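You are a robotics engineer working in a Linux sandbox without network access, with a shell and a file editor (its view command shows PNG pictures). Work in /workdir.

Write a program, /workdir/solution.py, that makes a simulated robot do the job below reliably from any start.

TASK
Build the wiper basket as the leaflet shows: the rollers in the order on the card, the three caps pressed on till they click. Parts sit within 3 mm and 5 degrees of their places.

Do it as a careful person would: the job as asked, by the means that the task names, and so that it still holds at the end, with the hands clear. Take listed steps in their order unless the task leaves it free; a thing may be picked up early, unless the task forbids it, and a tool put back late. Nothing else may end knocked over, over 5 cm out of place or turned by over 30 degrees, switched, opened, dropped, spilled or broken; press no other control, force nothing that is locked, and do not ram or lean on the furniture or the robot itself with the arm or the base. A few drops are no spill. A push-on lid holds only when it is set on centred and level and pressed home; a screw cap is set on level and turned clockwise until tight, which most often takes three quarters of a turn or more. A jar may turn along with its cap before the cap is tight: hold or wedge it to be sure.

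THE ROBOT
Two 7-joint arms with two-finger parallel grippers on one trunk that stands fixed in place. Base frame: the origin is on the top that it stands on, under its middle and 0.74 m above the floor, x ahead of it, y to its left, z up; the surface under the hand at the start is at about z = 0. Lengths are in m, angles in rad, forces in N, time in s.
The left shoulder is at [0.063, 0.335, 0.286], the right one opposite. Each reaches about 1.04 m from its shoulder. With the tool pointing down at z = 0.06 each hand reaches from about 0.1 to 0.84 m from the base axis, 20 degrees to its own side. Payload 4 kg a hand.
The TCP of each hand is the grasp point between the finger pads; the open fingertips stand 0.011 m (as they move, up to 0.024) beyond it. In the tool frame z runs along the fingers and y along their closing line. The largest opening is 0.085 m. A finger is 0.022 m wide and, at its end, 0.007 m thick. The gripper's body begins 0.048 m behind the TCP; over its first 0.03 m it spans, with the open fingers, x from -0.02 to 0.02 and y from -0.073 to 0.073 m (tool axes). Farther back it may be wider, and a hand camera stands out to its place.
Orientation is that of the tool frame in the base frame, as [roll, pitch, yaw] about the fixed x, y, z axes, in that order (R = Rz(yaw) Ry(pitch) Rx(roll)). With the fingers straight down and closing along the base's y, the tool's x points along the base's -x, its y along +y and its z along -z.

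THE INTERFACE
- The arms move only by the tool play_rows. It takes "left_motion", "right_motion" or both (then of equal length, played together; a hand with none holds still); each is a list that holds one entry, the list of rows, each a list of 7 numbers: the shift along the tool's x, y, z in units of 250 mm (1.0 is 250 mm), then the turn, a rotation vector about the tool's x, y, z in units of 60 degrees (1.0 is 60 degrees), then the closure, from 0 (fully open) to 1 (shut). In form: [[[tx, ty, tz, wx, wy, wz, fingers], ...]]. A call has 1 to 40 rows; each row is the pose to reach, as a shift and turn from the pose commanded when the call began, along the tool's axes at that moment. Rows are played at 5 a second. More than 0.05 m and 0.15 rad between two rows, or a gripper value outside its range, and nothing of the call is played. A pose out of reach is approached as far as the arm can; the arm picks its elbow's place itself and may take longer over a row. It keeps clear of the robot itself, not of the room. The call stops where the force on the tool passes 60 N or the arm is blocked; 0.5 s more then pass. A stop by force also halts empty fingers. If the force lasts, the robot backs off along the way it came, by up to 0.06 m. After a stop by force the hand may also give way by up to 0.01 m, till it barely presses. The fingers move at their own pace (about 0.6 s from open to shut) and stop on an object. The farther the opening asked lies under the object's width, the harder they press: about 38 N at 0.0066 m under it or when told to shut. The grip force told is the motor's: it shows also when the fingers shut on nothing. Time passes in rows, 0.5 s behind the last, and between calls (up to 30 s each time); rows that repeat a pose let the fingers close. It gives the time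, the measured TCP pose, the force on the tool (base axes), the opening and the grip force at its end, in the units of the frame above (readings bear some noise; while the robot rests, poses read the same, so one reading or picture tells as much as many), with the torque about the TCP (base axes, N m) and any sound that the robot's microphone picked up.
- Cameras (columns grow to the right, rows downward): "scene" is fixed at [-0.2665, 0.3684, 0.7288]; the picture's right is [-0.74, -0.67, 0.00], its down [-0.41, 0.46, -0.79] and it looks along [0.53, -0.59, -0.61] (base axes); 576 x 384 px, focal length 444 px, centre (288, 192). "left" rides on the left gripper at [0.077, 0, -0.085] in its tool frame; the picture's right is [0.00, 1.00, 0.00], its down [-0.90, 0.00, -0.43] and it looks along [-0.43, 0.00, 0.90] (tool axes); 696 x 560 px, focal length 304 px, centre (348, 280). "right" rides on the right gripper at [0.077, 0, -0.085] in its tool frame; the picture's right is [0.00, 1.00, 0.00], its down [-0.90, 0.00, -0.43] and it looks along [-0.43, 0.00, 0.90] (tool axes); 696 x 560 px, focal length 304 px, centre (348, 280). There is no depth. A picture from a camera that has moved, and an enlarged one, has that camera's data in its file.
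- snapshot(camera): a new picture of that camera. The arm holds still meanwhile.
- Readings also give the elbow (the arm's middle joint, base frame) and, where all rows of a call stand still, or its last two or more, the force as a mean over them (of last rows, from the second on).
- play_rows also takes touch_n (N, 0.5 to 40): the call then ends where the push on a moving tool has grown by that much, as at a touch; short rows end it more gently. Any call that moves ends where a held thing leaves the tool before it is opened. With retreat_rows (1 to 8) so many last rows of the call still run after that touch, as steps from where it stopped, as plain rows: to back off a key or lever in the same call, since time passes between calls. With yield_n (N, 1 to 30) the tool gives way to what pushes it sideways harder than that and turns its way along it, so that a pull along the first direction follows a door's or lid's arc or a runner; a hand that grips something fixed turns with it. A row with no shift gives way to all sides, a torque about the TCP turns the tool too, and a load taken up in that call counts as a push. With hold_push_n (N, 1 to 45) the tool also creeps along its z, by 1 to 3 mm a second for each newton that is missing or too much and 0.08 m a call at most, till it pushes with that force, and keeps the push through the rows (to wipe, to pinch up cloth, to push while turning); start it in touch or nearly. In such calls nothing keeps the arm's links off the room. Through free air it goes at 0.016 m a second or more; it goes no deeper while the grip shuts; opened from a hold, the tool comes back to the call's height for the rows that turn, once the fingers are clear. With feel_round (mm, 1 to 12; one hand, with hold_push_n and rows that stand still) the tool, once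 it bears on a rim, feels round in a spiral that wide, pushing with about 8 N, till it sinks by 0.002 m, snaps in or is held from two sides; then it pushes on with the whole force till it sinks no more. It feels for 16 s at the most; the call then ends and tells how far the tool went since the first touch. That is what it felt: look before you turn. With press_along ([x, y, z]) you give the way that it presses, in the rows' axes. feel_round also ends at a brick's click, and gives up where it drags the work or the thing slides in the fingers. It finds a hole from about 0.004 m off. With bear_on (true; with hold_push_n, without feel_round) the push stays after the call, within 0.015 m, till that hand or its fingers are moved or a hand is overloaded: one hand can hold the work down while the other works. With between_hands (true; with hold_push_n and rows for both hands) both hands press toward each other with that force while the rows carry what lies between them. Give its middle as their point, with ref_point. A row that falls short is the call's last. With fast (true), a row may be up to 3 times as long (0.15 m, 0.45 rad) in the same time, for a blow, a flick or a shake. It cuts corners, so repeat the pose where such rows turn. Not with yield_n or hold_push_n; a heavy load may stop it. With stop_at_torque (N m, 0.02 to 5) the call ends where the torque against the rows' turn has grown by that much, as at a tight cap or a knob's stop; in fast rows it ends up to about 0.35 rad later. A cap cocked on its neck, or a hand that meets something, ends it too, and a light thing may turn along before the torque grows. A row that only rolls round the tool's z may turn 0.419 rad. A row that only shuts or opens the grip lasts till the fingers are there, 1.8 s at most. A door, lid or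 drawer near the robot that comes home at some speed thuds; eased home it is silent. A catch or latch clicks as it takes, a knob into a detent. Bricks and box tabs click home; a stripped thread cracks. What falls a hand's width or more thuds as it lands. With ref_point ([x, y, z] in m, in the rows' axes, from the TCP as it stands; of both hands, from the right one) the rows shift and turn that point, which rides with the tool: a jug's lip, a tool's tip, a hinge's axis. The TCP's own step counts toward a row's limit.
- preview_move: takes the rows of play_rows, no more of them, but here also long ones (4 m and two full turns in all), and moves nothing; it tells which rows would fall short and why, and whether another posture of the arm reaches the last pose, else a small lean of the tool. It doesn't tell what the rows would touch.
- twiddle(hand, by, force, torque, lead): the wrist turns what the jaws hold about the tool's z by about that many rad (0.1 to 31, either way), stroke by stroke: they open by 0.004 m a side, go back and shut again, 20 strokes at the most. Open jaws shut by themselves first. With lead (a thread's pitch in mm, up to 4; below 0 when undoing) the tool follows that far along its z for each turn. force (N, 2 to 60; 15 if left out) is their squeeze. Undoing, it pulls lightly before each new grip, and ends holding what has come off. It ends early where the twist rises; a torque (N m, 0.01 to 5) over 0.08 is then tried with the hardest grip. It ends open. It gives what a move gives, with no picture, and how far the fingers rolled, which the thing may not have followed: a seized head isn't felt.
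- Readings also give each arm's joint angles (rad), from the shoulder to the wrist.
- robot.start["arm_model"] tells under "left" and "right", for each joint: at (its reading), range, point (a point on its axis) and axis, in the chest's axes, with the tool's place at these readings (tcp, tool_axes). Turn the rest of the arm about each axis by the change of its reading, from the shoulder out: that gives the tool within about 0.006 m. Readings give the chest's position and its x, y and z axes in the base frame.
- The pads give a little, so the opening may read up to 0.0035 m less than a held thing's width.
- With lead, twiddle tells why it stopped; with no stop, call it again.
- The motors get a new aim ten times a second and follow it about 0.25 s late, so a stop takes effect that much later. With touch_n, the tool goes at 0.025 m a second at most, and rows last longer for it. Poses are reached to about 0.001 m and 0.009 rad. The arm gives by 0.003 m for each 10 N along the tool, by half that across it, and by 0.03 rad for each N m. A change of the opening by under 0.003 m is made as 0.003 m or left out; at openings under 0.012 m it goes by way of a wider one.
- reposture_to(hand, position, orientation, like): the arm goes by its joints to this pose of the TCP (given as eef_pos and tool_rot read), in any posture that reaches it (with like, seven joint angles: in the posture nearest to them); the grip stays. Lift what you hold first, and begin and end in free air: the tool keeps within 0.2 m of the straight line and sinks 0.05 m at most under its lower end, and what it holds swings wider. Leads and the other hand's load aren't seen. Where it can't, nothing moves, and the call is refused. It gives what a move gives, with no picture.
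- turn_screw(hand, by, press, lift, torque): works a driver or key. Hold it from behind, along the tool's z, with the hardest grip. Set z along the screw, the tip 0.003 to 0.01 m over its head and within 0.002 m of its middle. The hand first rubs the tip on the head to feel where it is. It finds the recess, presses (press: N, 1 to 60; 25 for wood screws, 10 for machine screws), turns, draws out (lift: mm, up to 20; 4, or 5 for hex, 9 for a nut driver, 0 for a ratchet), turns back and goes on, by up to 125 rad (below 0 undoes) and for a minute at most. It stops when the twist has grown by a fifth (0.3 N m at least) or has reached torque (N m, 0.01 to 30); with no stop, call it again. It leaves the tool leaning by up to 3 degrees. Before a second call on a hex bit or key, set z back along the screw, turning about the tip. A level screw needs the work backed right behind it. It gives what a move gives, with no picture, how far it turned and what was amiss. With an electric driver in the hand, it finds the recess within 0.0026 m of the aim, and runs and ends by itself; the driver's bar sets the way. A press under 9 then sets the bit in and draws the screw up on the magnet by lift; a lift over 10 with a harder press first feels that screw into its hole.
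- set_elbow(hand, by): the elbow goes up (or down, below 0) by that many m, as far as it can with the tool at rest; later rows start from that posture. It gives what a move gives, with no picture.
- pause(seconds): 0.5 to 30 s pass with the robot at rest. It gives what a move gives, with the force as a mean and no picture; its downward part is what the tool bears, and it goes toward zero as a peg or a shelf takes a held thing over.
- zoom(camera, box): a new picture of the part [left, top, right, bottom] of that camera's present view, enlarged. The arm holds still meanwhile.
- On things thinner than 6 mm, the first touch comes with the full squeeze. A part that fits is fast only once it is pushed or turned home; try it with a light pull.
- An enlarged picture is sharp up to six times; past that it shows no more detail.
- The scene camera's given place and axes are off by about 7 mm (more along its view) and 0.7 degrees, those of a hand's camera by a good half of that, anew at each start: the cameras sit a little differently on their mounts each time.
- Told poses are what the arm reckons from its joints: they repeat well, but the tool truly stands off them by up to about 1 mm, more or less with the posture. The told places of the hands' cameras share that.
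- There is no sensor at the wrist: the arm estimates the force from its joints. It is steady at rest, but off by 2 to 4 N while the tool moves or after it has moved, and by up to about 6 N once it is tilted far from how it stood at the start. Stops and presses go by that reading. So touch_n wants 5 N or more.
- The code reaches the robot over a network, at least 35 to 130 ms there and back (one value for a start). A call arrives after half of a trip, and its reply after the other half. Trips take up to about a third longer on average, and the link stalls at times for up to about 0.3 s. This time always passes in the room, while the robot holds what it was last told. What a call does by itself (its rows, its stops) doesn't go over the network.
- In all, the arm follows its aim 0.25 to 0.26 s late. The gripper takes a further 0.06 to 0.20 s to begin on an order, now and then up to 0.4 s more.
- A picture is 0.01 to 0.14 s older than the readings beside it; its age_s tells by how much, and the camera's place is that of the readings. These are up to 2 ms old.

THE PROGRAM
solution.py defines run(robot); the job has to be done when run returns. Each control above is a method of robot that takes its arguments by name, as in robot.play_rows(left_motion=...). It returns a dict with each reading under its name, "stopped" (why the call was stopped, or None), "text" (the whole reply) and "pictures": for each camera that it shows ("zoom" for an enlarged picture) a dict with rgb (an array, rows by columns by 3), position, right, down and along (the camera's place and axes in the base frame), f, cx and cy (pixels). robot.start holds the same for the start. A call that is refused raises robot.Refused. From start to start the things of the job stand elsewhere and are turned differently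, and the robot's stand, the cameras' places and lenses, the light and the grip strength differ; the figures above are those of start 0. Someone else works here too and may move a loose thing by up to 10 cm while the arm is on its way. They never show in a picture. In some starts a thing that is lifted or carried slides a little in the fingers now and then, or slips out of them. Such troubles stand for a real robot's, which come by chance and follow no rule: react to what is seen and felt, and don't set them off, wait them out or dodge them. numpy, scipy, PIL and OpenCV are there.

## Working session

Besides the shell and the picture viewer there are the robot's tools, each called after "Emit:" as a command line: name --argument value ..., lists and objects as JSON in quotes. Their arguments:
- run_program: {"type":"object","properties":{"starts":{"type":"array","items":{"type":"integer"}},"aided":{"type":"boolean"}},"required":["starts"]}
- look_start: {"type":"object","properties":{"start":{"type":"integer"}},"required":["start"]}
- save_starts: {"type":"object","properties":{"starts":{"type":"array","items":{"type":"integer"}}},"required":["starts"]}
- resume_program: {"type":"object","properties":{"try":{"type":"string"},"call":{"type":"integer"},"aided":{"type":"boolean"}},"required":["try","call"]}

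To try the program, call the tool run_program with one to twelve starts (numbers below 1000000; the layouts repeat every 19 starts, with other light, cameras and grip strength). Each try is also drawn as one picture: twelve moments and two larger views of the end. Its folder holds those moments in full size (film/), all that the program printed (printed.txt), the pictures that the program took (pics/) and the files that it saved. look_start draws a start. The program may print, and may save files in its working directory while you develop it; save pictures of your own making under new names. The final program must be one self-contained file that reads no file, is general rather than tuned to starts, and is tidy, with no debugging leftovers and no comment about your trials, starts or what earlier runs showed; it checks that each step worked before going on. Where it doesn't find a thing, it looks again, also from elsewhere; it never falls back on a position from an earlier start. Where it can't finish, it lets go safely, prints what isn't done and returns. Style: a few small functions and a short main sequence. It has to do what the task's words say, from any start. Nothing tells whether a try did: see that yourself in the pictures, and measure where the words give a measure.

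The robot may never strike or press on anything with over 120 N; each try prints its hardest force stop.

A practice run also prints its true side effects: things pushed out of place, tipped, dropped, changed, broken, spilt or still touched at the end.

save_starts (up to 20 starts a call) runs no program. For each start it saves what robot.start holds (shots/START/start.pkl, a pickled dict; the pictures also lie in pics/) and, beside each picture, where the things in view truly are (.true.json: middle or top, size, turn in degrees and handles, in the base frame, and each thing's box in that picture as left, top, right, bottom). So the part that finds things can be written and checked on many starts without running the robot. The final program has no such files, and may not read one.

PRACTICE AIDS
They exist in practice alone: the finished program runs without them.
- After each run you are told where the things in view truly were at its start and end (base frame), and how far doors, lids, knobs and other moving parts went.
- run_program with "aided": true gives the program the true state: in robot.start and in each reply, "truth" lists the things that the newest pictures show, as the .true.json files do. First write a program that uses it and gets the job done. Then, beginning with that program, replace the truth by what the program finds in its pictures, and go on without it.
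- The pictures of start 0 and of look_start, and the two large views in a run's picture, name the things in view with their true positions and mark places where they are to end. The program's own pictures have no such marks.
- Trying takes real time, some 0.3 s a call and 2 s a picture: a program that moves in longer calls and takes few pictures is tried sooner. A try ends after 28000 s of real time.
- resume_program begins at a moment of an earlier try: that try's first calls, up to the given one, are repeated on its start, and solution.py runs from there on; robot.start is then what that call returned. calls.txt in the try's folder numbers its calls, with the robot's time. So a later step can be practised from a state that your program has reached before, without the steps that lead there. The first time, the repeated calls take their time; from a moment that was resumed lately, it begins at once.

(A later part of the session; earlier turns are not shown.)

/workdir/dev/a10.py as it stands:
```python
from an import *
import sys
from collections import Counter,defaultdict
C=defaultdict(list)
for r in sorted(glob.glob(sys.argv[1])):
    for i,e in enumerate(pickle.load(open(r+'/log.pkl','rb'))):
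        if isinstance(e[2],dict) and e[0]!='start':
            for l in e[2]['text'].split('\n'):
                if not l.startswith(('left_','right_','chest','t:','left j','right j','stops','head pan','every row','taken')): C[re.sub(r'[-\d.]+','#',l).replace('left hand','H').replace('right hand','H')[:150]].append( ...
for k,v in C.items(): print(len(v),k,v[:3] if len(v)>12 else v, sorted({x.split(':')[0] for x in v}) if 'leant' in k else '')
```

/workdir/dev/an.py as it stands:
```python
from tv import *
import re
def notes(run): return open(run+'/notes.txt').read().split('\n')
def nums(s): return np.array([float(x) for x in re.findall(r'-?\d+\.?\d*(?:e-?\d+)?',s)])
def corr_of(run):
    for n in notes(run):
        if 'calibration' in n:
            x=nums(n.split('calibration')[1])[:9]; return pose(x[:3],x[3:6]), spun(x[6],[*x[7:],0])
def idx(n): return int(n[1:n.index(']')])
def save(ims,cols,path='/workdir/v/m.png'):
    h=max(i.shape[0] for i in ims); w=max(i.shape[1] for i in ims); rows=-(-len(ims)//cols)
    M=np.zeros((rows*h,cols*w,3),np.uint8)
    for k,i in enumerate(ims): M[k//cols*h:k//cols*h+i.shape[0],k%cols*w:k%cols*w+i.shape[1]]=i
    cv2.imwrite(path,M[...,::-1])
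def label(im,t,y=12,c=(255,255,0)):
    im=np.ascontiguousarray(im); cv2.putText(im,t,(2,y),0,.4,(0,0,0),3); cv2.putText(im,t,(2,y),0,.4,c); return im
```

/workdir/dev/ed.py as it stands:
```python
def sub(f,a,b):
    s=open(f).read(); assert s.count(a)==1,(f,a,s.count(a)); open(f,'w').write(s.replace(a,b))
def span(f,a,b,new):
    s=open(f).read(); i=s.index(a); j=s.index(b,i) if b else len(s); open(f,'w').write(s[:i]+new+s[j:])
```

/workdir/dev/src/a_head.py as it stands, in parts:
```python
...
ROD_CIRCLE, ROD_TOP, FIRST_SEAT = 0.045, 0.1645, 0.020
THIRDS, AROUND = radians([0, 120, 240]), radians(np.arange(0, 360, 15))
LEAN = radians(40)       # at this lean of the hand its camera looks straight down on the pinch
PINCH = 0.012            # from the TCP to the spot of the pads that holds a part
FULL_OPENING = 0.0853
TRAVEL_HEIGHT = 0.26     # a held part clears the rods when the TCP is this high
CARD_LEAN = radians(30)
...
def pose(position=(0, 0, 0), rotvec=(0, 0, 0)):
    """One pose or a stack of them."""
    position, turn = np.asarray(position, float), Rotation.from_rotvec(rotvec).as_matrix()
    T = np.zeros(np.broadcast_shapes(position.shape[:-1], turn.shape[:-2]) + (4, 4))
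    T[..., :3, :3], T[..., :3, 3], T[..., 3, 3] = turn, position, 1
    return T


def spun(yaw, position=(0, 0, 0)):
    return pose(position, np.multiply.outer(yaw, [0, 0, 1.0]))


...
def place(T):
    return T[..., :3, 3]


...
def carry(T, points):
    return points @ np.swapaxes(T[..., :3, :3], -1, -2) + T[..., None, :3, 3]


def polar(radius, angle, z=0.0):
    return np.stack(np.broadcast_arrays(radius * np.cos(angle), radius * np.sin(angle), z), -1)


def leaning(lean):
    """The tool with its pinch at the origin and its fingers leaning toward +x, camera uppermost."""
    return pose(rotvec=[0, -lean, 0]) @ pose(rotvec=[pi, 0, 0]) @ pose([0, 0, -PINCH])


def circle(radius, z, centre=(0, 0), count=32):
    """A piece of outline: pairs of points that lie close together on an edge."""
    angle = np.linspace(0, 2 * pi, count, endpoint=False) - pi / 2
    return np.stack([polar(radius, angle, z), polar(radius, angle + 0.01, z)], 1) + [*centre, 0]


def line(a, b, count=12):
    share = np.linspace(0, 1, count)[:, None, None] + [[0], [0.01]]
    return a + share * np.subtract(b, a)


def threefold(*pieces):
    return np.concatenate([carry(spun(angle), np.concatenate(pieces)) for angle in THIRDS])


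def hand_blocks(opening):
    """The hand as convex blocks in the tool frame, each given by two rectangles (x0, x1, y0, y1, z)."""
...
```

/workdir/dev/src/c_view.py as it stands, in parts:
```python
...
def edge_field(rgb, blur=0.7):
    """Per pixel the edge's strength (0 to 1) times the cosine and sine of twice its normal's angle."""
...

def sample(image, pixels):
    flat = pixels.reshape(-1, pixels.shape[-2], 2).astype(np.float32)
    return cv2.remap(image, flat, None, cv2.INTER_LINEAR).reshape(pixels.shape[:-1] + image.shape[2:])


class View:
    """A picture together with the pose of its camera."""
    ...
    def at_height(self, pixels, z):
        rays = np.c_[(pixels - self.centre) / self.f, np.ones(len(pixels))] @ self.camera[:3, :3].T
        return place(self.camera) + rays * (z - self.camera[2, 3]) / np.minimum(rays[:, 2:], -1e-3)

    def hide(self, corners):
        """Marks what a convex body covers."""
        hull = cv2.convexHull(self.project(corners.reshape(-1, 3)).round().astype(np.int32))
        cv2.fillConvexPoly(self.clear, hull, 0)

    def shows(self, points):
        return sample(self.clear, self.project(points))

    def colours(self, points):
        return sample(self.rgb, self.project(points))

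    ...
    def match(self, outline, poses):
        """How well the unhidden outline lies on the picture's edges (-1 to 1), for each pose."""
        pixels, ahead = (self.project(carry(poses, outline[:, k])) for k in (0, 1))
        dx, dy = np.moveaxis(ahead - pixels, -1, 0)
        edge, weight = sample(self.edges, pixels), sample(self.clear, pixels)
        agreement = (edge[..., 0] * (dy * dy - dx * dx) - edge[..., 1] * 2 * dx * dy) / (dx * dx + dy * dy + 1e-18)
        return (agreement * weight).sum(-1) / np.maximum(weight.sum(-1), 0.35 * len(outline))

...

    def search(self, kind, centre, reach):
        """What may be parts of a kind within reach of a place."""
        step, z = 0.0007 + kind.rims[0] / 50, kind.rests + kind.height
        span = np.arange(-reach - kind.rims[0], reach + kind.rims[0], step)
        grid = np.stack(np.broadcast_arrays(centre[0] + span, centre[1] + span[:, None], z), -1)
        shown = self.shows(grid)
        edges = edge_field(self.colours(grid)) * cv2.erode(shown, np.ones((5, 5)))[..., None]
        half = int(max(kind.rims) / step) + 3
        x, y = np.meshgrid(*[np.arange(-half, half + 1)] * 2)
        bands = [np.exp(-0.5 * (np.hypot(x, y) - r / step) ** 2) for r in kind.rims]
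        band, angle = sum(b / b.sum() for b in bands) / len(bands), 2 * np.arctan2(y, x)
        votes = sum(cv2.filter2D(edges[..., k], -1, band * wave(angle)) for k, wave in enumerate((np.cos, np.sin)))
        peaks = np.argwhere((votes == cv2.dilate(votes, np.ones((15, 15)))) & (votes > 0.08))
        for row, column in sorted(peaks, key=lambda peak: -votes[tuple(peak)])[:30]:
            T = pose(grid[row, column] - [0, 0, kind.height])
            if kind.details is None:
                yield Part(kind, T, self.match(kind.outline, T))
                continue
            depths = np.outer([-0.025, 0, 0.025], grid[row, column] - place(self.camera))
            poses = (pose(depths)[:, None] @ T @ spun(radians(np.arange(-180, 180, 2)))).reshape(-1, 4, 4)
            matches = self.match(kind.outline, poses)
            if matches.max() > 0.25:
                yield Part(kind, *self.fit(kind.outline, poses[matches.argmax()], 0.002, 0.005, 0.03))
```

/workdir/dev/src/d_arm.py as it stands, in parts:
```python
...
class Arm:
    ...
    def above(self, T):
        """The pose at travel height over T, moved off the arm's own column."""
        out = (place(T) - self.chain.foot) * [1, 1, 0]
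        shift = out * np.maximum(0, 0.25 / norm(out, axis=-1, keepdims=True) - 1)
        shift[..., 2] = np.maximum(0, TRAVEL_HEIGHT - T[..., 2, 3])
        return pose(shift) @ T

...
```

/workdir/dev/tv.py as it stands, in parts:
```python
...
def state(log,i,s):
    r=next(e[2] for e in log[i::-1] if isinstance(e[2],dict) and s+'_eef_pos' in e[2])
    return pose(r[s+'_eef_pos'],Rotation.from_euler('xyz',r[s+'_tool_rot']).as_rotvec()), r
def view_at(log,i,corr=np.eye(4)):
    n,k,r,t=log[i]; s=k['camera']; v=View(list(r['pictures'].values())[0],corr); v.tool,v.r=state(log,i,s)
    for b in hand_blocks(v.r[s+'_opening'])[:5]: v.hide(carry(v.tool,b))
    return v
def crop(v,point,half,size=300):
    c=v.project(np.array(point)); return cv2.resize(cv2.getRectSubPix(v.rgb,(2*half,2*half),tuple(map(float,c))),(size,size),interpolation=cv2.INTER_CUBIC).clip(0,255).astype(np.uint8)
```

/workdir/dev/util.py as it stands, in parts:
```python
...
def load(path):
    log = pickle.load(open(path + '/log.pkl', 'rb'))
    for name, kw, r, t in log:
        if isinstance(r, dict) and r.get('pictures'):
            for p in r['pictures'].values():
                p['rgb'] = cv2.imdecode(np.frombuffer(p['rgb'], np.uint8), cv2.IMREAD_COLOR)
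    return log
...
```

Emit:
run_program --starts '[67,53,38,40,44,49,52,61]' --aided true

```text
start 67: the program ran to its end; ended at 343 s after 241 calls; force stops 0; side effects: none; picture: runs/010_start67/film.png
truly, at the start (base frame, m): short black roller middle [0.219, 0.268, 0.014], turned -92.0 degrees; long white roller middle [0.133, 0.756, 0.024], turned -66.0 degrees; long white roller middle [0.152, 0.703, 0.024], turned -66.0 degrees; short black roller middle [0.213, 0.212, 0.014], turned -92.0 degrees; long white roller middle [0.179, 0.651, 0.024], turned -66.0 degrees; short black roller middle [0.215, 0.153, 0.014], turned -92.0 degrees; long white roller middle [0.183, 0.777, 0.024], turned -66.0 degrees; short black roller middle [0.273, 0.265, 0.014], turned -92.0 degrees; short black roller middle [0.275, 0.206, 0.014], turned -92.0 degrees; long white roller middle [0.21, 0.725, 0.024], turned -66.0 degrees; long white roller middle [0.229, 0.673, 0.024], turned -66.0 degrees; short black roller middle [0.27, 0.15, 0.014], turned -92.0 degrees; middle ring middle [0.389, 0.646, 0.015], turned -99.0 degrees; drive spider middle [0.127, 0.45, 0.014], turned 83.0 degrees; blue retaining cap middle [0.454, 0.094, 0.009], turned 81.0 degrees; blue retaining cap middle [0.347, 0.334, 0.009], turned 24.0 degrees
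truly, at the end (base frame, m): short black roller middle [0.202, 0.172, 0.015], turned 130.0 degrees; long white roller middle [0.133, 0.756, 0.024], turned -66.0 degrees; long white roller middle [0.152, 0.703, 0.024], turned -66.0 degrees; short black roller middle [0.213, 0.212, 0.014], turned -92.0 degrees; long white roller middle [0.179, 0.651, 0.024], turned -66.0 degrees; short black roller middle [0.218, 0.152, 0.014], turned -91.0 degrees; long white roller middle [0.183, 0.777, 0.024], turned -66.0 degrees; short black roller middle [0.296, 0.213, 0.018], turned -111.0 degrees; short black roller middle [0.272, 0.204, 0.014], turned -95.0 degrees; long white roller middle [0.21, 0.725, 0.024], turned -66.0 degrees; long white roller middle [0.209, 0.655, 0.015], turned -22.0 degrees; short black roller middle [0.27, 0.15, 0.014], turned -92.0 degrees; middle ring middle [0.375, 0.635, 0.012], turned -107.0 degrees; drive spider middle [0.108, 0.539, 0.014], turned 70.0 degrees; blue retaining cap middle [0.39, 0.23, 0.009], turned -2.0 degrees; blue retaining cap middle [0.316, 0.378, 0.009], turned -161.0 degrees
troubles 1 real 665 in calls 618 pics 93

start 53: the program ran to its end; ended at 369 s after 248 calls; force stops 0; side effects: wb cap1 on the floor; picture: runs/010_start53/film.png
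truly, at the start (base frame, m): short black roller middle [0.192, 0.065, 0.014], turned -74.0 degrees; long white roller middle [0.231, 0.479, 0.024], turned -79.0 degrees; long white roller middle [0.238, 0.423, 0.024], turned -79.0 degrees; short black roller middle [0.204, 0.01, 0.014], turned -74.0 degrees; long white roller middle [0.252, 0.366, 0.024], turned -79.0 degrees; short black roller middle [0.225, -0.045, 0.014], turned -74.0 degrees; long white roller middle [0.284, 0.488, 0.024], turned -79.0 degrees; short black roller middle [0.244, 0.08, 0.014], turned -74.0 degrees; short black roller middle [0.264, 0.024, 0.014], turned -74.0 degrees; long white roller middle [0.299, 0.431, 0.024], turned -79.0 degrees; long white roller middle [0.306, 0.375, 0.024], turned -79.0 degrees; short black roller middle [0.277, -0.03, 0.014], turned -74.0 degrees; middle ring middle [0.441, 0.474, 0.015], turned -91.0 degrees; drive spider middle [0.445, 0.081, 0.014], turned 78.0 degrees; blue retaining cap middle [0.207, 0.234, 0.009], turned 6.0 degrees; blue retaining cap middle [0.232, -0.169, 0.009], turned 136.0 degrees
truly, at the end (base frame, m): short black roller middle [0.192, 0.065, 0.014], turned -74.0 degrees; long white roller middle [0.231, 0.479, 0.024], turned -79.0 degrees; long white roller middle [0.238, 0.423, 0.024], turned -79.0 degrees; short black roller middle [0.185, 0.0, 0.014], turned -116.0 degrees; long white roller middle [0.295, 0.347, 0.015], turned 101.0 degrees; short black roller middle [0.225, -0.045, 0.014], turned -74.0 degrees; long white roller middle [0.284, 0.488, 0.024], turned -79.0 degrees; short black roller middle [0.233, 0.058, 0.015], turned 1.0 degrees; short black roller middle [0.192, -0.027, 0.015], turned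 -162.0 degrees; long white roller middle [0.299, 0.431, 0.024], turned -79.0 degrees; long white roller middle [0.287, 0.392, 0.015], turned -66.0 degrees; short black roller middle [0.277, -0.03, 0.014], turned -74.0 degrees; middle ring middle [0.471, 0.51, 0.015], turned -83.0 degrees; drive spider middle [0.373, 0.061, 0.014], turned 73.0 degrees; blue retaining cap middle [0.192, 0.274, 0.009], turned 9.0 degrees; blue retaining cap middle [-0.717, -0.028, -0.731], turned 39.0 degrees
EXC Refused('row 1 steps farther than a row can; nothing moved')
troubles 1 real 740 in calls 695 pics 93

start 38: the program ran to its end; ended at 348 s after 246 calls; force stops 0; side effects: none; picture: runs/010_start38/film.png
truly, at the start (base frame, m): short black roller middle [0.177, -0.286, 0.014], turned -90.0 degrees; long white roller middle [0.236, 0.189, 0.024], turned -121.0 degrees; long white roller middle [0.203, 0.143, 0.024], turned -121.0 degrees; short black roller middle [0.173, -0.342, 0.014], turned -90.0 degrees; long white roller middle [0.177, 0.091, 0.024], turned -121.0 degrees; short black roller middle [0.177, -0.401, 0.014], turned -90.0 degrees; long white roller middle [0.281, 0.16, 0.024], turned -121.0 degrees; short black roller middle [0.231, -0.287, 0.014], turned -90.0 degrees; short black roller middle [0.235, -0.346, 0.014], turned -90.0 degrees; long white roller middle [0.254, 0.108, 0.024], turned -121.0 degrees; long white roller middle [0.223, 0.062, 0.024], turned -121.0 degrees; short black roller middle [0.232, -0.401, 0.014], turned -90.0 degrees; middle ring middle [0.41, 0.065, 0.015], turned -90.0 degrees; drive spider middle [0.406, -0.201, 0.014], turned 1.0 degrees; blue retaining cap middle [0.186, -0.21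, 0.009], turned -67.0 degrees; blue retaining cap middle [0.401, -0.501, 0.009], turned 0.0 degrees
truly, at the end (base frame, m): short black roller middle [0.249, -0.228, 0.011], turned -23.0 degrees; long white roller middle [0.236, 0.189, 0.024], turned -121.0 degrees; long white roller middle [0.203, 0.143, 0.024], turned -121.0 degrees; short black roller middle [0.173, -0.342, 0.014], turned -90.0 degrees; long white roller middle [0.177, 0.091, 0.024], turned -121.0 degrees; short black roller middle [0.177, -0.401, 0.014], turned -90.0 degrees; long white roller middle [0.281, 0.16, 0.024], turned -121.0 degrees; short black roller middle [0.21, -0.265, 0.014], turned -54.0 degrees; short black roller middle [0.236, -0.344, 0.014], turned -91.0 degrees; long white roller middle [0.232, 0.092, 0.015], turned -101.0 degrees; long white roller middle [0.22, 0.05, 0.024], turned -100.0 degrees; short black roller middle [0.232, -0.401, 0.014], turned -90.0 degrees; middle ring middle [0.414, 0.086, 0.015], turned -87.0 degrees; drive spider middle [0.413, -0.203, 0.014], turned 5.0 degrees; blue retaining cap middle [0.314, -0.288, 0.009], turned -178.0 degrees; blue retaining cap middle [0.289, -0.506, 0.009], turned 16.0 degrees
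troubles 0 real 687 in calls 651 pics 96

start 40: the program ran to its end; ended at 325 s after 231 calls; force stops 0; side effects: wb black0 on the floor; picture: runs/010_start40/film.png
truly, at the start (base frame, m): short black roller middle [0.17, 0.239, 0.014], turned -95.0 degrees; long white roller middle [0.18, 0.651, 0.024], turned -83.0 degrees; long white roller middle [0.183, 0.595, 0.024], turned -83.0 degrees; short black roller middle [0.161, 0.183, 0.014], turned -95.0 degrees; long white roller middle [0.194, 0.537, 0.024], turned -83.0 degrees; short black roller middle [0.16, 0.124, 0.014], turned -95.0 degrees; long white roller middle [0.234, 0.657, 0.024], turned -83.0 degrees; short black roller middle [0.224, 0.232, 0.014], turned -95.0 degrees; short black roller middle [0.222, 0.174, 0.014], turned -95.0 degrees; long white roller middle [0.244, 0.599, 0.024], turned -83.0 degrees; long white roller middle [0.248, 0.543, 0.024], turned -83.0 degrees; short black roller middle [0.214, 0.118, 0.014], turned -95.0 degrees; middle ring middle [0.372, 0.585, 0.015], turned -81.0 degrees; drive spider middle [0.39, 0.152, 0.014], turned -77.0 degrees; blue retaining cap middle [0.335, 0.037, 0.009], turned 24.0 degrees; blue retaining cap middle [0.284, -0.025, 0.009], turned -110.0 degrees
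truly, at the end (base frame, m): short black roller middle [0.161, 0.183, 0.014], turned -95.0 degrees; long white roller middle [0.273, 0.528, 0.02], turned -111.0 degrees; short black roller middle [0.16, 0.124, 0.014], turned -95.0 degrees; short black roller middle [0.193, 0.294, 0.01], turned -137.0 degrees; short black roller middle [0.186, 0.177, 0.014], turned 85.0 degrees; long white roller middle [0.244, 0.599, 0.024], turned -83.0 degrees; long white roller middle [0.225, 0.539, 0.015], turned -82.0 degrees; short black roller middle [0.214, 0.118, 0.014], turned -95.0 degrees; middle ring middle [0.375, 0.6, 0.015], turned -84.0 degrees; drive spider middle [0.399, 0.203, 0.014], turned -79.0 degrees; blue retaining cap middle [0.333, 0.037, 0.009], turned 20.0 degrees; blue retaining cap middle [0.043, 0.046, 0.009], turned -48.0 degrees; blue retaining cap middle [0.235, 0.225, 0.013], turned 41.0 degrees; square post middle [0.32, -0.135, 0.062], turned -90.0 degrees; steel drip cup middle [0.2, -0.135, 0.031], turned -90.0 degrees; purple drop counter middle [0.26, -0.135, 0.028], turned -90.0 degrees
troubles 0 real 643 in calls 602 pics 88

start 44: the program ran to its end; ended at 286 s after 200 calls; force stops 1, the hardest at 60 N; side effects: none; picture: runs/010_start44/film.png
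truly, at the start (base frame, m): short black roller middle [0.117, 0.151, 0.014], turned -50.0 degrees; long white roller middle [0.235, 0.5, 0.024], turned -93.0 degrees; long white roller middle [0.229, 0.444, 0.024], turned -93.0 degrees; short black roller middle [0.149, 0.105, 0.014], turned -50.0 degrees; long white roller middle [0.23, 0.385, 0.024], turned -93.0 degrees; short black roller middle [0.19, 0.063, 0.014], turned -50.0 degrees; long white roller middle [0.289, 0.496, 0.024], turned -93.0 degrees; short black roller middle [0.159, 0.185, 0.014], turned -50.0 degrees; short black roller middle [0.199, 0.142, 0.014], turned -50.0 degrees; long white roller middle [0.29, 0.437, 0.024], turned -93.0 degrees; long white roller middle [0.284, 0.382, 0.024], turned -93.0 degrees; short black roller middle [0.233, 0.097, 0.014], turned -50.0 degrees; middle ring middle [0.417, 0.43, 0.015], turned -104.0 degrees; drive spider middle [0.369, -0.006, 0.014], turned -77.0 degrees; blue retaining cap middle [0.455, 0.244, 0.009], turned -109.0 degrees; blue retaining cap middle [0.275, -0.191, 0.009], turned -143.0 degrees
truly, at the end (base frame, m): short black roller middle [0.117, 0.151, 0.014], turned -50.0 degrees; long white roller middle [0.235, 0.5, 0.024], turned -93.0 degrees; long white roller middle [0.229, 0.444, 0.024], turned -93.0 degrees; short black roller middle [0.149, 0.105, 0.014], turned -50.0 degrees; long white roller middle [0.276, 0.392, 0.015], turned 95.0 degrees; short black roller middle [0.19, 0.063, 0.014], turned -50.0 degrees; long white roller middle [0.289, 0.496, 0.024], turned -93.0 degrees; short black roller middle [0.159, 0.185, 0.014], turned -50.0 degrees; short black roller middle [0.019, 0.181, 0.01], turned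 -74.0 degrees; long white roller middle [0.288, 0.439, 0.024], turned -90.0 degrees; long white roller middle [0.306, 0.422, 0.015], turned -24.0 degrees; middle ring middle [0.421, 0.426, 0.015], turned -109.0 degrees; drive spider middle [0.342, 0.05, 0.014], turned -95.0 degrees; blue retaining cap middle [0.455, 0.244, 0.009], turned -109.0 degrees; roller tray middle [0.26, 0.441, 0.006], turned -93.0 degrees; ring rest middle [0.418, 0.428, 0.006], turned -106.0 degrees
troubles 4 real 578 in calls 532 pics 74

start 49: the program ran to its end; ended at 327 s after 217 calls; force stops 0; side effects: none; picture: runs/010_start49/film.png
truly, at the start (base frame, m): short black roller middle [0.239, 0.308, 0.014], turned -92.0 degrees; long white roller middle [0.188, 0.739, 0.024], turned -76.0 degrees; long white roller middle [0.197, 0.683, 0.024], turned -76.0 degrees; short black roller middle [0.232, 0.252, 0.014], turned -92.0 degrees; long white roller middle [0.215, 0.627, 0.024], turned -76.0 degrees; short black roller middle [0.234, 0.193, 0.014], turned -92.0 degrees; long white roller middle [0.24, 0.75, 0.024], turned -76.0 degrees; short black roller middle [0.293, 0.304, 0.014], turned -92.0 degrees; short black roller middle [0.294, 0.245, 0.014], turned -92.0 degrees; long white roller middle [0.258, 0.694, 0.024], turned -76.0 degrees; long white roller middle [0.268, 0.639, 0.024], turned -76.0 degrees; short black roller middle [0.288, 0.19, 0.014], turned -92.0 degrees; middle ring middle [0.402, 0.66, 0.015], turned -95.0 degrees; drive spider middle [0.407, 0.284, 0.014], turned -81.0 degrees; blue retaining cap middle [0.069, 0.409, 0.009], turned -34.0 degrees; blue retaining cap middle [0.064, 0.25, 0.009], turned -85.0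 degrees
truly, at the end (base frame, m): short black roller middle [0.316, 0.304, 0.015], turned -166.0 degrees; long white roller middle [0.188, 0.738, 0.024], turned -76.0 degrees; long white roller middle [0.197, 0.683, 0.024], turned -76.0 degrees; short black roller middle [0.232, 0.252, 0.014], turned -92.0 degrees; long white roller middle [0.222, 0.618, 0.024], turned -65.0 degrees; short black roller middle [0.234, 0.193, 0.014], turned -92.0 degrees; long white roller middle [0.24, 0.75, 0.024], turned -76.0 degrees; short black roller middle [0.306, 0.274, 0.014], turned -117.0 degrees; short black roller middle [0.294, 0.245, 0.014], turned -92.0 degrees; long white roller middle [0.258, 0.694, 0.024], turned -76.0 degrees; long white roller middle [0.272, 0.61, 0.021], turned -118.0 degrees; short black roller middle [0.288, 0.19, 0.014], turned -92.0 degrees; middle ring middle [0.423, 0.66, 0.015], turned -106.0 degrees; drive spider middle [0.385, 0.333, 0.014], turned -85.0 degrees; blue retaining cap middle [0.064, 0.25, 0.009], turned -85.0 degrees; blue retaining cap middle [0.378, 0.806, 0.009], turned 43.0 degrees
troubles 2 real 641 in calls 598 pics 83

start 52: the program ran to its end; ended at 317 s after 234 calls; force stops 0; side effects: none; picture: runs/010_start52/film.png
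truly, at the start (base frame, m): short black roller middle [0.204, 0.071, 0.014], turned -90.0 degrees; long white roller middle [0.266, 0.523, 0.024], turned -96.0 degrees; long white roller middle [0.256, 0.468, 0.024], turned -96.0 degrees; short black roller middle [0.2, 0.015, 0.014], turned -90.0 degrees; long white roller middle [0.253, 0.409, 0.024], turned -96.0 degrees; short black roller middle [0.204, -0.044, 0.014], turned -90.0 degrees; long white roller middle [0.32, 0.516, 0.024], turned -96.0 degrees; short black roller middle [0.258, 0.07, 0.014], turned -90.0 degrees; short black roller middle [0.262, 0.011, 0.014], turned -90.0 degrees; long white roller middle [0.317, 0.457, 0.024], turned -96.0 degrees; long white roller middle [0.307, 0.402, 0.024], turned -96.0 degrees; short black roller middle [0.258, -0.045, 0.014], turned -90.0 degrees; middle ring middle [0.449, 0.471, 0.015], turned -79.0 degrees; drive spider middle [0.405, -0.007, 0.014], turned -115.0 degrees; blue retaining cap middle [0.307, -0.126, 0.009], turned 53.0 degrees; blue retaining cap middle [0.378, -0.146, 0.009], turned 12.0 degrees
truly, at the end (base frame, m): short black roller middle [0.242, 0.172, 0.011], turned -131.0 degrees; long white roller middle [0.266, 0.523, 0.024], turned -96.0 degrees; long white roller middle [0.256, 0.468, 0.024], turned -96.0 degrees; short black roller middle [0.2, 0.015, 0.014], turned -90.0 degrees; long white roller middle [0.297, 0.405, 0.015], turned 172.0 degrees; short black roller middle [0.204, -0.044, 0.014], turned -90.0 degrees; long white roller middle [0.32, 0.516, 0.024], turned -96.0 degrees; short black roller middle [0.267, 0.071, 0.014], turned -80.0 degrees; short black roller middle [0.262, 0.011, 0.014], turned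 -90.0 degrees; long white roller middle [0.316, 0.458, 0.024], turned -95.0 degrees; long white roller middle [0.331, 0.43, 0.015], turned 161.0 degrees; short black roller middle [0.258, -0.045, 0.014], turned -90.0 degrees; middle ring middle [0.472, 0.476, 0.015], turned -89.0 degrees; drive spider middle [0.398, 0.065, 0.014], turned -113.0 degrees; blue retaining cap middle [0.299, -0.101, 0.009], turned 58.0 degrees; blue retaining cap middle [0.332, -0.13, 0.009], turned 165.0 degrees
troubles 1 real 630 in calls 585 pics 91

start 61: the program ran to its end; ended at 360 s after 242 calls; force stops 0; side effects: none; picture: runs/010_start61/film.png
truly, at the start (base frame, m): short black roller middle [0.229, -0.292, 0.014], turned -91.0 degrees; long white roller middle [0.179, 0.149, 0.024], turned -85.0 degrees; long white roller middle [0.179, 0.093, 0.024], turned -85.0 degrees; short black roller middle [0.224, -0.348, 0.014], turned -91.0 degrees; long white roller middle [0.188, 0.034, 0.024], turned -85.0 degrees; short black roller middle [0.227, -0.407, 0.014], turned -91.0 degrees; long white roller middle [0.233, 0.152, 0.024], turned -85.0 degrees; short black roller middle [0.283, -0.295, 0.014], turned -91.0 degrees; short black roller middle [0.286, -0.353, 0.014], turned -91.0 degrees; long white roller middle [0.241, 0.094, 0.024], turned -85.0 degrees; long white roller middle [0.243, 0.038, 0.024], turned -85.0 degrees; short black roller middle [0.281, -0.409, 0.014], turned -91.0 degrees; middle ring middle [0.383, 0.096, 0.015], turned -94.0 degrees; drive spider middle [0.395, -0.294, 0.014], turned -84.0 degrees; blue retaining cap middle [0.356, -0.523, 0.009], turned -32.0 degrees; blue retaining cap middle [0.521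, -0.514, 0.009], turned -106.0 degrees
truly, at the end (base frame, m): short black roller middle [0.298, -0.268, 0.018], turned -82.0 degrees; long white roller middle [0.179, 0.149, 0.024], turned -85.0 degrees; long white roller middle [0.179, 0.093, 0.024], turned -85.0 degrees; short black roller middle [0.224, -0.348, 0.014], turned -91.0 degrees; long white roller middle [0.162, 0.032, 0.016], turned 5.0 degrees; short black roller middle [0.227, -0.407, 0.014], turned -91.0 degrees; long white roller middle [0.233, 0.152, 0.024], turned -85.0 degrees; short black roller middle [0.247, -0.353, 0.014], turned -125.0 degrees; short black roller middle [0.287, -0.352, 0.014], turned -91.0 degrees; long white roller middle [0.241, 0.094, 0.024], turned -85.0 degrees; long white roller middle [0.213, 0.04, 0.024], turned -80.0 degrees; short black roller middle [0.281, -0.409, 0.014], turned -91.0 degrees; middle ring middle [0.306, 0.046, 0.011], turned -27.0 degrees; drive spider middle [0.377, -0.24, 0.014], turned -74.0 degrees; blue retaining cap middle [-0.01, -0.206, 0.009], turned 84.0 degrees; blue retaining cap middle [0.181, -0.565, 0.009], turned -113.0 degrees
troubles 0 real 710 in calls 665 pics 94
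```

```bash
cd /workdir/runs; grep -H -E "TROUBLE|leant" 010_start*/notes.txt | sed 's/010_start//; s/\/notes.txt//' | cut -c1-130; for s in 67 53; do grep -E " base \[|calibration|cells" 010_start$s/notes.txt | cut -c1-170; done; cd ../dev; python a10.py '../runs/010*' | grep -v -E "as much as|thud" | cut -c1-260; cat > a12.py <<'EOF'
from an import *
def cu(log,i,corr=np.eye(4)):
    p=log[i][2]['pictures']['zoom']; w=log[i-1][2]['pictures'][log[i][1]['camera']]; step=max(1,round(p['f']/w['f']/1.5))
    q={**p,'rgb':cv2.resize(p['rgb'],None,fx=1/step,fy=1/step,interpolation=cv2.INTER_AREA),**{k:p[k]/step for k in('f','cx','cy')}}
    v=View(q,corr); s=log[i][1]['camera']; v.tool,v.r=state(log,i,s)
    for b in hand_blocks(v.r[s+'_opening'])[:5]: v.hide(carry(v.tool,b))
    return v
if __name__=='__main__':
  ims=[]
  for run in sorted(glob.glob('../runs/010*')):
    log=load(run)
    for n in notes(run):
        if ' hover ' in n:
            v=cu(log,idx(n)); x=nums(n.split('[',2)[2]); ims.append(label(label(crop(v,x[:3],55,170),f'{run[-2:]}:{idx(n)} y{x[3]:.0f} t{x[4]:.0f}'),f'z{x[2]}',165))
  save(ims,8)
EOF
python a12.py
```

```text
44:[56] TROUBLE stopped in row 3 (left hand): the held thing left the tool; the commanded pose is now the measured one
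44:[87] TROUBLE the left arm fell short
44:[136] TROUBLE something is in the way of the cap
44:[180] TROUBLE stopped in row 2 (left hand): the force on the tool passed its limit at 60 N (the readings are from after the sto
49:[94] TROUBLE the fingers missed the cap
49:[141] TROUBLE the cap is not where it was
52:[206] TROUBLE the fingers missed the cap
53:[195] TROUBLE the fingers missed the spider
67:[112] TROUBLE the white roller is not where it was
[15] base [0.309  0.4825 0.0009] [ 0.0047  0.0032 -0.0073] 0.5726
[19] base [0.3106 0.4805 0.001 ] [ 0.0029  0.0037 -0.008 ] 0.5667
[23] base [0.3092 0.481  0.0017] [ 0.0034  0.0052 -0.0087] 0.4912
[28] base [0.3085 0.4819 0.0004] [ 0.0061  0.0043 -0.008 ] 0.491
[33] base [0.309  0.4804 0.0021] [ 0.0047  0.0029 -0.0072] 0.5196
[38] base [0.3093 0.4794 0.0006] [ 0.0039  0.0072 -0.0081] 0.559
[38] calibration [-0.0004 -0.0004  0.0016  0.0018  0.0026 -0.0069 -0.001   0.31    0.4803] [0.701  0.9847 0.617  0.7601 0.6505 0.9834]
[47] cells [111. 255. 255. 120. 255. 117. 255. 124. 254. 117. 118. 255.]
[10] base [0.3621 0.2287 0.0116] [ 0.0011  0.0024 -0.0096] 0.6245
[15] base [0.3647 0.2227 0.0098] [-0.0056 -0.0003 -0.0093] 0.664
[19] base [0.3667 0.2286 0.0098] [ 0.0041  0.0036 -0.0096] 0.6633
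[24] base [0.3617 0.2322 0.0122] [ 0.0072  0.0042 -0.0091] 0.6498
[29] base [0.3604 0.2369 0.0095] [ 0.0039 -0.0035 -0.0093] 0.6605
[33] base [0.3583 0.2332 0.0126] [-0.0017  0.0042 -0.0097] 0.6444
[33] calibration [ 0.0017  0.0053  0.0117  0.0001  0.0018 -0.0102  0.0003  0.3592  0.2296] [1.431  0.667  1.225  0.5798 0.6163 0.5951]
[44] cells [ 80. 254. 255.  87. 254.  86. 255.  90. 255.  86.  87. 253.]
201 # times; it has an f, cx and cy of its own ['38:8', '38:12', '38:16'] 
1 stopped in row # (H): the held thing left the tool; the commanded pose is now the measured one ['44:56'] 
9 the left forearm leant on something, up to # N ['44:86', '44:87', '44:88', '44:89', '44:134', '44:135', '44:136', '44:180', '44:181'] ['44']
69 hardest press of base, trunk or arm so far: # N ['44:87', '44:88', '44:89'] 
1 stopped in row # (H): the arm was blocked (forearm on something outside); the commanded pose is now the measured one ['44:136'] 
1 stopped in row # (H): the force on the tool passed its limit at # N (the readings are from after the stop); the commanded pose is now the measured one ['44:180'] 
1 H out of reach, approached as far as the arm can: row # (row #: the arm would meet the other arm; short by # m and # rad) ['53:247'] 
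1 H out of reach, approached as far as the arm can: row # (row #: the arm would meet the robot's body; short by # m and # rad) ['61:96'] 
1 H would fall short: row #, # (row #: the arm would meet the robot's body; short by # m and # rad; another posture of the arm reaches the last pose) ['67:137'] 
```

View /workdir/v/m.png

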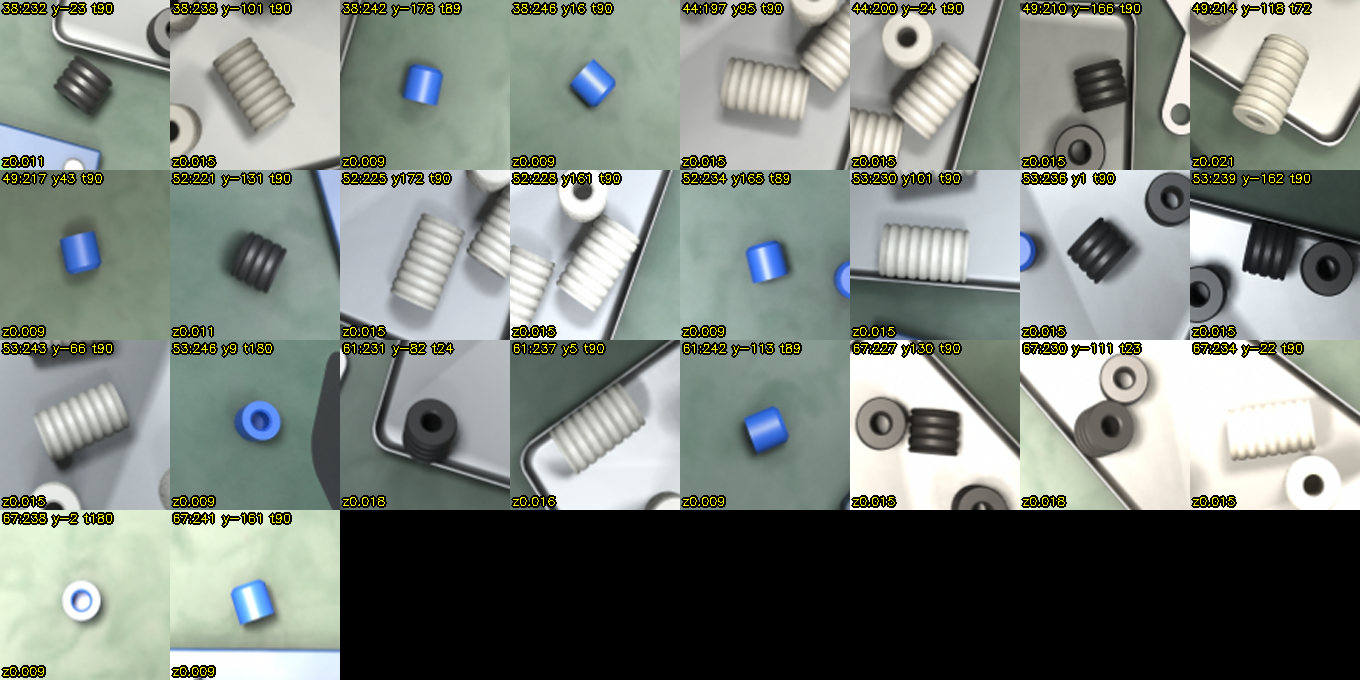

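```bash
cd /workdir/dev; cp -r src src_009; cat > src/b_parts.py <<'EOF'

# ---------------------------------------------------------------- parts

@dataclass(eq=False)
class Kind:
    """A kind of part in one way of lying."""
    name: str
    height: float                 # of its round top face, or of its axis if it lies on its side
    rims: tuple                   # radii of that face's edges
    rests: float = 0.0            # the height of its foot where it waits
    details: np.ndarray = None    # further edges, which tell how it is turned
    bulk: tuple = ()              # upright cylinders (x, y, radius, height) that enclose it
    width: float = 0.0            # between the fingers
    grasps: np.ndarray = None     # poses of the tool that hold it
    tolls: np.ndarray = 0.0       # how much each of them is disliked
    fallen: tuple = ()            # the kinds that it becomes when it topples

    @cached_property
    def outline(self):
        return np.concatenate([*self.rounds, *([] if self.details is None else [self.details])])

    @cached_property
    def rounds(self):
        return [circle(r, self.height, count=24 + int(700 * r)) for r in self.rims]

    @cached_property
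    def marks(self):
        """The outlines by which it is first spotted from above."""
        return [np.concatenate(self.rounds)] if self.rims else [carry(spun(a), self.details) for a in AROUND[:12]]


def on_side(name, length, width, rests, ribs, taper=0.0):
    """A cylinder that lies along x, its foot ahead; its other end may be tapered."""
    r, half = width / 2 - 0.0004 * (ribs > 1), length / 2
    arcs = [circle(r - taper, half)[2:15], circle(r, -half)[2:15],
            *(circle(r, z, count=24)[3:10] for z in np.linspace(-half, half, ribs + 1)[1:-1])]
    sides = [line((0, y * r, -half), (0, y * r, half - taper), 2 + int(length / 0.002)) for y in (1, -1)]
    tapers = [line((0, y * r, half - taper), (0, y * (r - taper), half), 4) for y in (1, -1) if taper]
    edges = carry(pose([0, 0, r], [0, -pi / 2, 0]), np.concatenate(arcs + sides + tapers))
    grasps = spun(np.array([0, pi])) @ pose([half - max(PAD, 0.7 * length), 0, PAD]) @ leaning(pi / 4)
    bulk = [(x, 0, width / 2, width) for x in np.linspace(-0.7 * half, 0.7 * half, 4)]
    return Kind(f'fallen {name}', r, (), rests, edges, bulk, width, grasps, np.array([0, 8.0 * bool(taper)]))


def standing(name, height, rims, rests, width, pinch, fallen, details=None, arms=()):
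    """A part that is held by a round body, best with the camera straight above it."""
    leans, tolls = np.repeat([[LEAN, radians(31)], [0, 4]], len(AROUND), 1)
    grasps = spun(np.tile(AROUND, 2), [0, 0, pinch]) @ np.array([leaning(lean) for lean in leans])
    return Kind(name, height, rims, rests, details, [(0, 0, width / 2, height), *arms], width, grasps, tolls, fallen)


def roller(name, length, pinch):
    fallen = on_side(name, length, 0.024, 0.004, round(length / 0.005))
    return standing(name, length, (0.01115, 0.00555), 0.004, 0.024, pinch, (fallen,))


ROD_TIPS = threefold(circle(0.0033, ROD_TOP, (ROD_CIRCLE, 0)))
PLATE = np.array([(x * 0.077, y * 0.079, 0.0135) for x, y in ((1, 1), (-1, 1), (-1, -1), (1, -1))])
BASE = Kind('base', FIRST_SEAT, (0.0357, 0.0545), details=np.concatenate([
    *map(line, PLATE, np.roll(PLATE, 1, 0), [24] * 4), ROD_TIPS,
    *(circle(0.00465, 0.016, np.sign(corner[:2]) * [0.066, 0.068], 20) for corner in PLATE),
    threefold(circle(0.0065, 0.0135, (0.066, 0), 20), circle(0.00465, 0.028, (-0.063, 0), 20))]))
WHITE, BLACK = roller('white roller', 0.04, 0.037), roller('black roller', 0.02, 0.0185)
UPENDED_CAP = Kind('upended cap', 0.017, (0.009, 0.0045), 0.0, None, [(0, 0, 0.009, 0.017)], 0.018,
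                   spun(AROUND) @ pose([0.009 - PAD, 0, PAD]) @ leaning(pi / 4))
CAP = standing('cap', 0.017, (0.008,), 0.0, 0.018, 0.0185, (UPENDED_CAP, on_side('cap', 0.017, 0.018, 0.0, 1, 0.002)))
RING = Kind('middle ring', 0.006, (0.03565, 0.05425), 0.012, threefold(circle(0.00505, 0.006, (ROD_CIRCLE, 0))),
            [(0, 0, 0.055, 0.006)], 0.0207,
            spun(np.repeat(THIRDS, 2)) @ spun(np.tile([pi / 2, -pi / 2], 3), [-0.0447, 0, 0.005]) @ leaning(0))
SPIDER = standing('spider', 0.028, (0.01155, 0.0057), 0.0, 0.024, 0.025, (), threefold(
    circle(0.0052, 0.006, (ROD_CIRCLE, 0)), circle(0.0095, 0.006, (ROD_CIRCLE, 0))[:17],
    *(line((0.045, y * 0.0095, 0.006), (0.018, y * 0.0118, 0.006)) for y in (1, -1))),
    [(*polar(radius, angle)[:2], 0.011, 0.006) for radius in (0.02, 0.032, 0.044) for angle in THIRDS])

COLUMNS = np.array([0.0595, 0, -0.0595])
SHEET = pose([0, 0, 0.028], [0, CARD_LEAN - pi / 2, 0])    # the card's face: x up from its middle dot, y to the left
CARD = carry(SHEET, np.concatenate([piece for y in COLUMNS for piece in (
    circle(0.014, 0, (0, y)), *(line((0.03, y + side, 0), (0.2, y + side, 0)) for side in (0.0187, -0.0187)))]))


@dataclass(eq=False)
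class Part:
    kind: Kind
    pose: np.ndarray
    match: float = 0.0

    def gap(self, T):
        return norm((place(self.pose) - place(T))[:2])

    def posts(self):
        """Upright cylinders (x, y, radius, top) that enclose it."""
        bulk = np.array(self.kind.bulk)
        x, y, top = carry(self.pose, bulk[:, [0, 1, 3]]).T
        return np.c_[x, y, bulk[:, 2], top]
EOF
python - <<'EOF'
from ed import *
sub('src/a_head.py',"FULL_OPENING =","PAD = 0.0175             # the least height of that spot when the hand leans\nFULL_OPENING =")
sub('src/c_view.py','''def sample(image''','''def stencil(outline, step):
    """An outline seen from above, as a small edge field."""
    half = int(abs(outline[..., :2]).max() / step) + 4
    field, cells = np.zeros((2 * half + 1, 2 * half + 1, 2)), (outline[:, 0, 1::-1] / step).round().astype(int)
    np.add.at(field, tuple(cells.T + half), across(*(outline[:, 1] - outline[:, 0])[:, :2].T))
    return cv2.GaussianBlur(field, (0, 0), 1) / len(outline)


def across(dx, dy):
    """The edge field's value for a full edge along that direction."""
    return np.stack([dy * dy - dx * dx, -2 * dx * dy], -1) / (dx * dx + dy * dy + 1e-18)[..., None]


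def sample(image''')
span('src/c_view.py',"        dx, dy = np.moveaxis(ahead","        return (agreement",'''        agreement = (sample(self.edges, pixels) * across(*np.moveaxis(ahead - pixels, -1, 0))).sum(-1)
        weight = sample(self.clear, pixels)
''')
span('src/c_view.py',"\n    def search","        peaks = ",'''    def search(self, kind, centre, reach):
        """What may be parts of a kind within reach of a place."""
        size, z = abs(kind.marks[0][..., :2]).max(), kind.rests + kind.height
        step = 0.0007 + min(kind.rims, default=0.01) / 50
        span = np.arange(-reach - size, reach + size, step)
        grid = np.stack(np.broadcast_arrays(centre[0] + span, centre[1] + span[:, None], z), -1)
        edges = edge_field(self.colours(grid)) * cv2.erode(self.shows(grid), np.ones((5, 5)))[..., None]
        votes = np.max([sum(cv2.filter2D(edges[..., k], -1, pattern[..., k]) for k in (0, 1))
                        for pattern in (stencil(mark, step) for mark in kind.marks)], 0)
''')
EOF
cat > fl.py <<'EOF'
from a12 import *
FK=[WHITE.fallen[0],BLACK.fallen[0],CAP.fallen[1],UPENDED_CAP]
def tk(t):
    k=WHITE if 'white roller' in t['name'] else BLACK if 'black roller' in t['name'] else CAP if 'retaining cap' in t['name'] else None
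    if k is None: return None
    return k if t['tilt']<45 else k.fallen[-1] if t['tilt']<135 or k is not CAP else UPENDED_CAP
def build(run):
    log=load(run); N=notes(run); corr,base=corr_of(run); out=[]; miss=[]
    sheets=next(nums(n.split('card')[1])[0] for n in N[::-1] if ' card ' in n)-0.016
    for n in N:
        if not n or not any(w in n for w in (' after',' final',' hover ')): continue
        i=idx(n)
        for j,mode in ([(i,'wide'),(i+2,'zoom')] if 'after' in n else [(i,'wide')] if 'final' in n else [(i,'hover')]):
            v=view_at(log,j,corr) if mode=='wide' else cu(log,j,corr); T=[t for t in log[j][2]['truth']+(log[j-1][2].get('truth') or []) if 'centre' in t]
            for t in T:
                k=tk(t)
                if k in (WHITE,BLACK,CAP): v.hide(carry(pose(np.array(t['centre'])-[0,0,k.height/2]),np.r_[polar(k.width/2-.001,AROUND,0.004),polar(k.width/2-.001,AROUND,k.height)]))
            v.hide(carry(base,np.r_[polar(.057,AROUND,.02),polar(.057,AROUND,.17)]))
            c=v.at_height(np.array([v.clear.shape[::-1]])/2,0)[0]; reach={'wide':.3,'zoom':.12,'hover':.03}[mode]
            for kind in FK:
                hit=[]
                for p in v.search(kind,c,reach):
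                    if p.match<.25 or p.pose[0,3]>sheets+.03 or p.gap(base)<.06 or p.gap(base)>.6: continue
                    d,t=min(((norm(np.array(t['centre'][:2])-place(p.pose)[:2]),t) for t in T),key=lambda x:x[0])
                    lab='true' if d<.008 and tk(t) is kind else 'false'
                    if lab=='true': hit.append(t['centre'])
                    out.append(dict(s=run[-2:],i=j,mode=mode,kind=kind.name,lab=lab,match=p.match,pose=p.pose,t=t,d=d,view=None,im=crop(v,place(p.pose)+[0,0,.012],int(v.f*.03/norm(place(p.pose)-place(v.camera))),90),**extra(v,p)))
                for t in T:
                    if tk(t) is kind and t['centre'] not in hit and abs(np.array(t['centre'])-c)[:2].max()<reach and v.shows(np.array([t['centre']]*2)).min()>.5:
                        hit.append(t['centre']); out.append(dict(s=run[-2:],i=j,mode=mode,kind=kind.name,lab='missed',match=0,t=t,im=crop(v,t['centre'],int(v.f*.03/norm(t['centre']-place(v.camera))),90)))
    return out
def extra(v,p):
    k=p.kind
    if k.rims: return dict(cols=np.array([v.colours(carry(p.pose,polar(r,AROUND,k.height))) for r in (.002,.0068,.017)]))
    half=k.details[:,0,0].max(); g=np.stack(np.meshgrid(np.linspace(-.8,.8,9)*half,np.linspace(-.7,.7,5)*k.height),-1).reshape(-1,2)
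    body=v.colours(carry(p.pose,np.c_[g,k.height+np.sqrt(k.height**2-g[:,1]**2)])); nr={'fallen white roller':49,'fallen black roller':21,'fallen cap':0}[k.name]; o=k.details
    return dict(body=body,ends=float(v.match(o[:26],p.pose)),ribs=float(v.match(o[26:26+nr],p.pose)) if nr else 0,sides=float(v.match(o[26+nr:],p.pose)),shown=float(v.shows(carry(p.pose,o[:,0])).mean()))
if __name__=='__main__':
    from multiprocessing import Pool
    cv2.setNumThreads(1)
    D=sum(Pool(2).map(build,sorted(glob.glob('../runs/010_start*'))),[])
    pickle.dump(D,open('fl.pkl','wb')); print(len(D))
EOF
time python fl.py
```

```text
multiprocessing.pool.RemoteTraceback: 
"""
Traceback (most recent call last):
  File "/workdir/dev/fl.py", line 24, in build
    d,t=min(((norm(np.array(t['centre'][:2])-place(p.pose)[:2]),t) for t in T),key=lambda x:x[0])
        ~~~^^^^^^^^^^^^^^^^^^^^^^^^^^^^^^^^^^^^^^^^^^^^^^^^^^^^^^^^^^^^^^^^^^^^^^^^^^^^^^^^^^^^^^
ValueError: min() iterable argument is empty
"""

The above exception was the direct cause of the following exception:

Traceback (most recent call last):
  File "/workdir/dev/fl.py", line 41, in <module>
    D=sum(Pool(2).map(build,sorted(glob.glob('../runs/010_start*'))),[])
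          ~~~~~~~~~~~^^^^^^^^^^^^^^^^^^^^^^^^^^^^^^^^^^^^^^^^^^^^^^^
ValueError: min() iterable argument is empty

real	6m24.920s
user	11m27.551s
sys	0m2.561s
```

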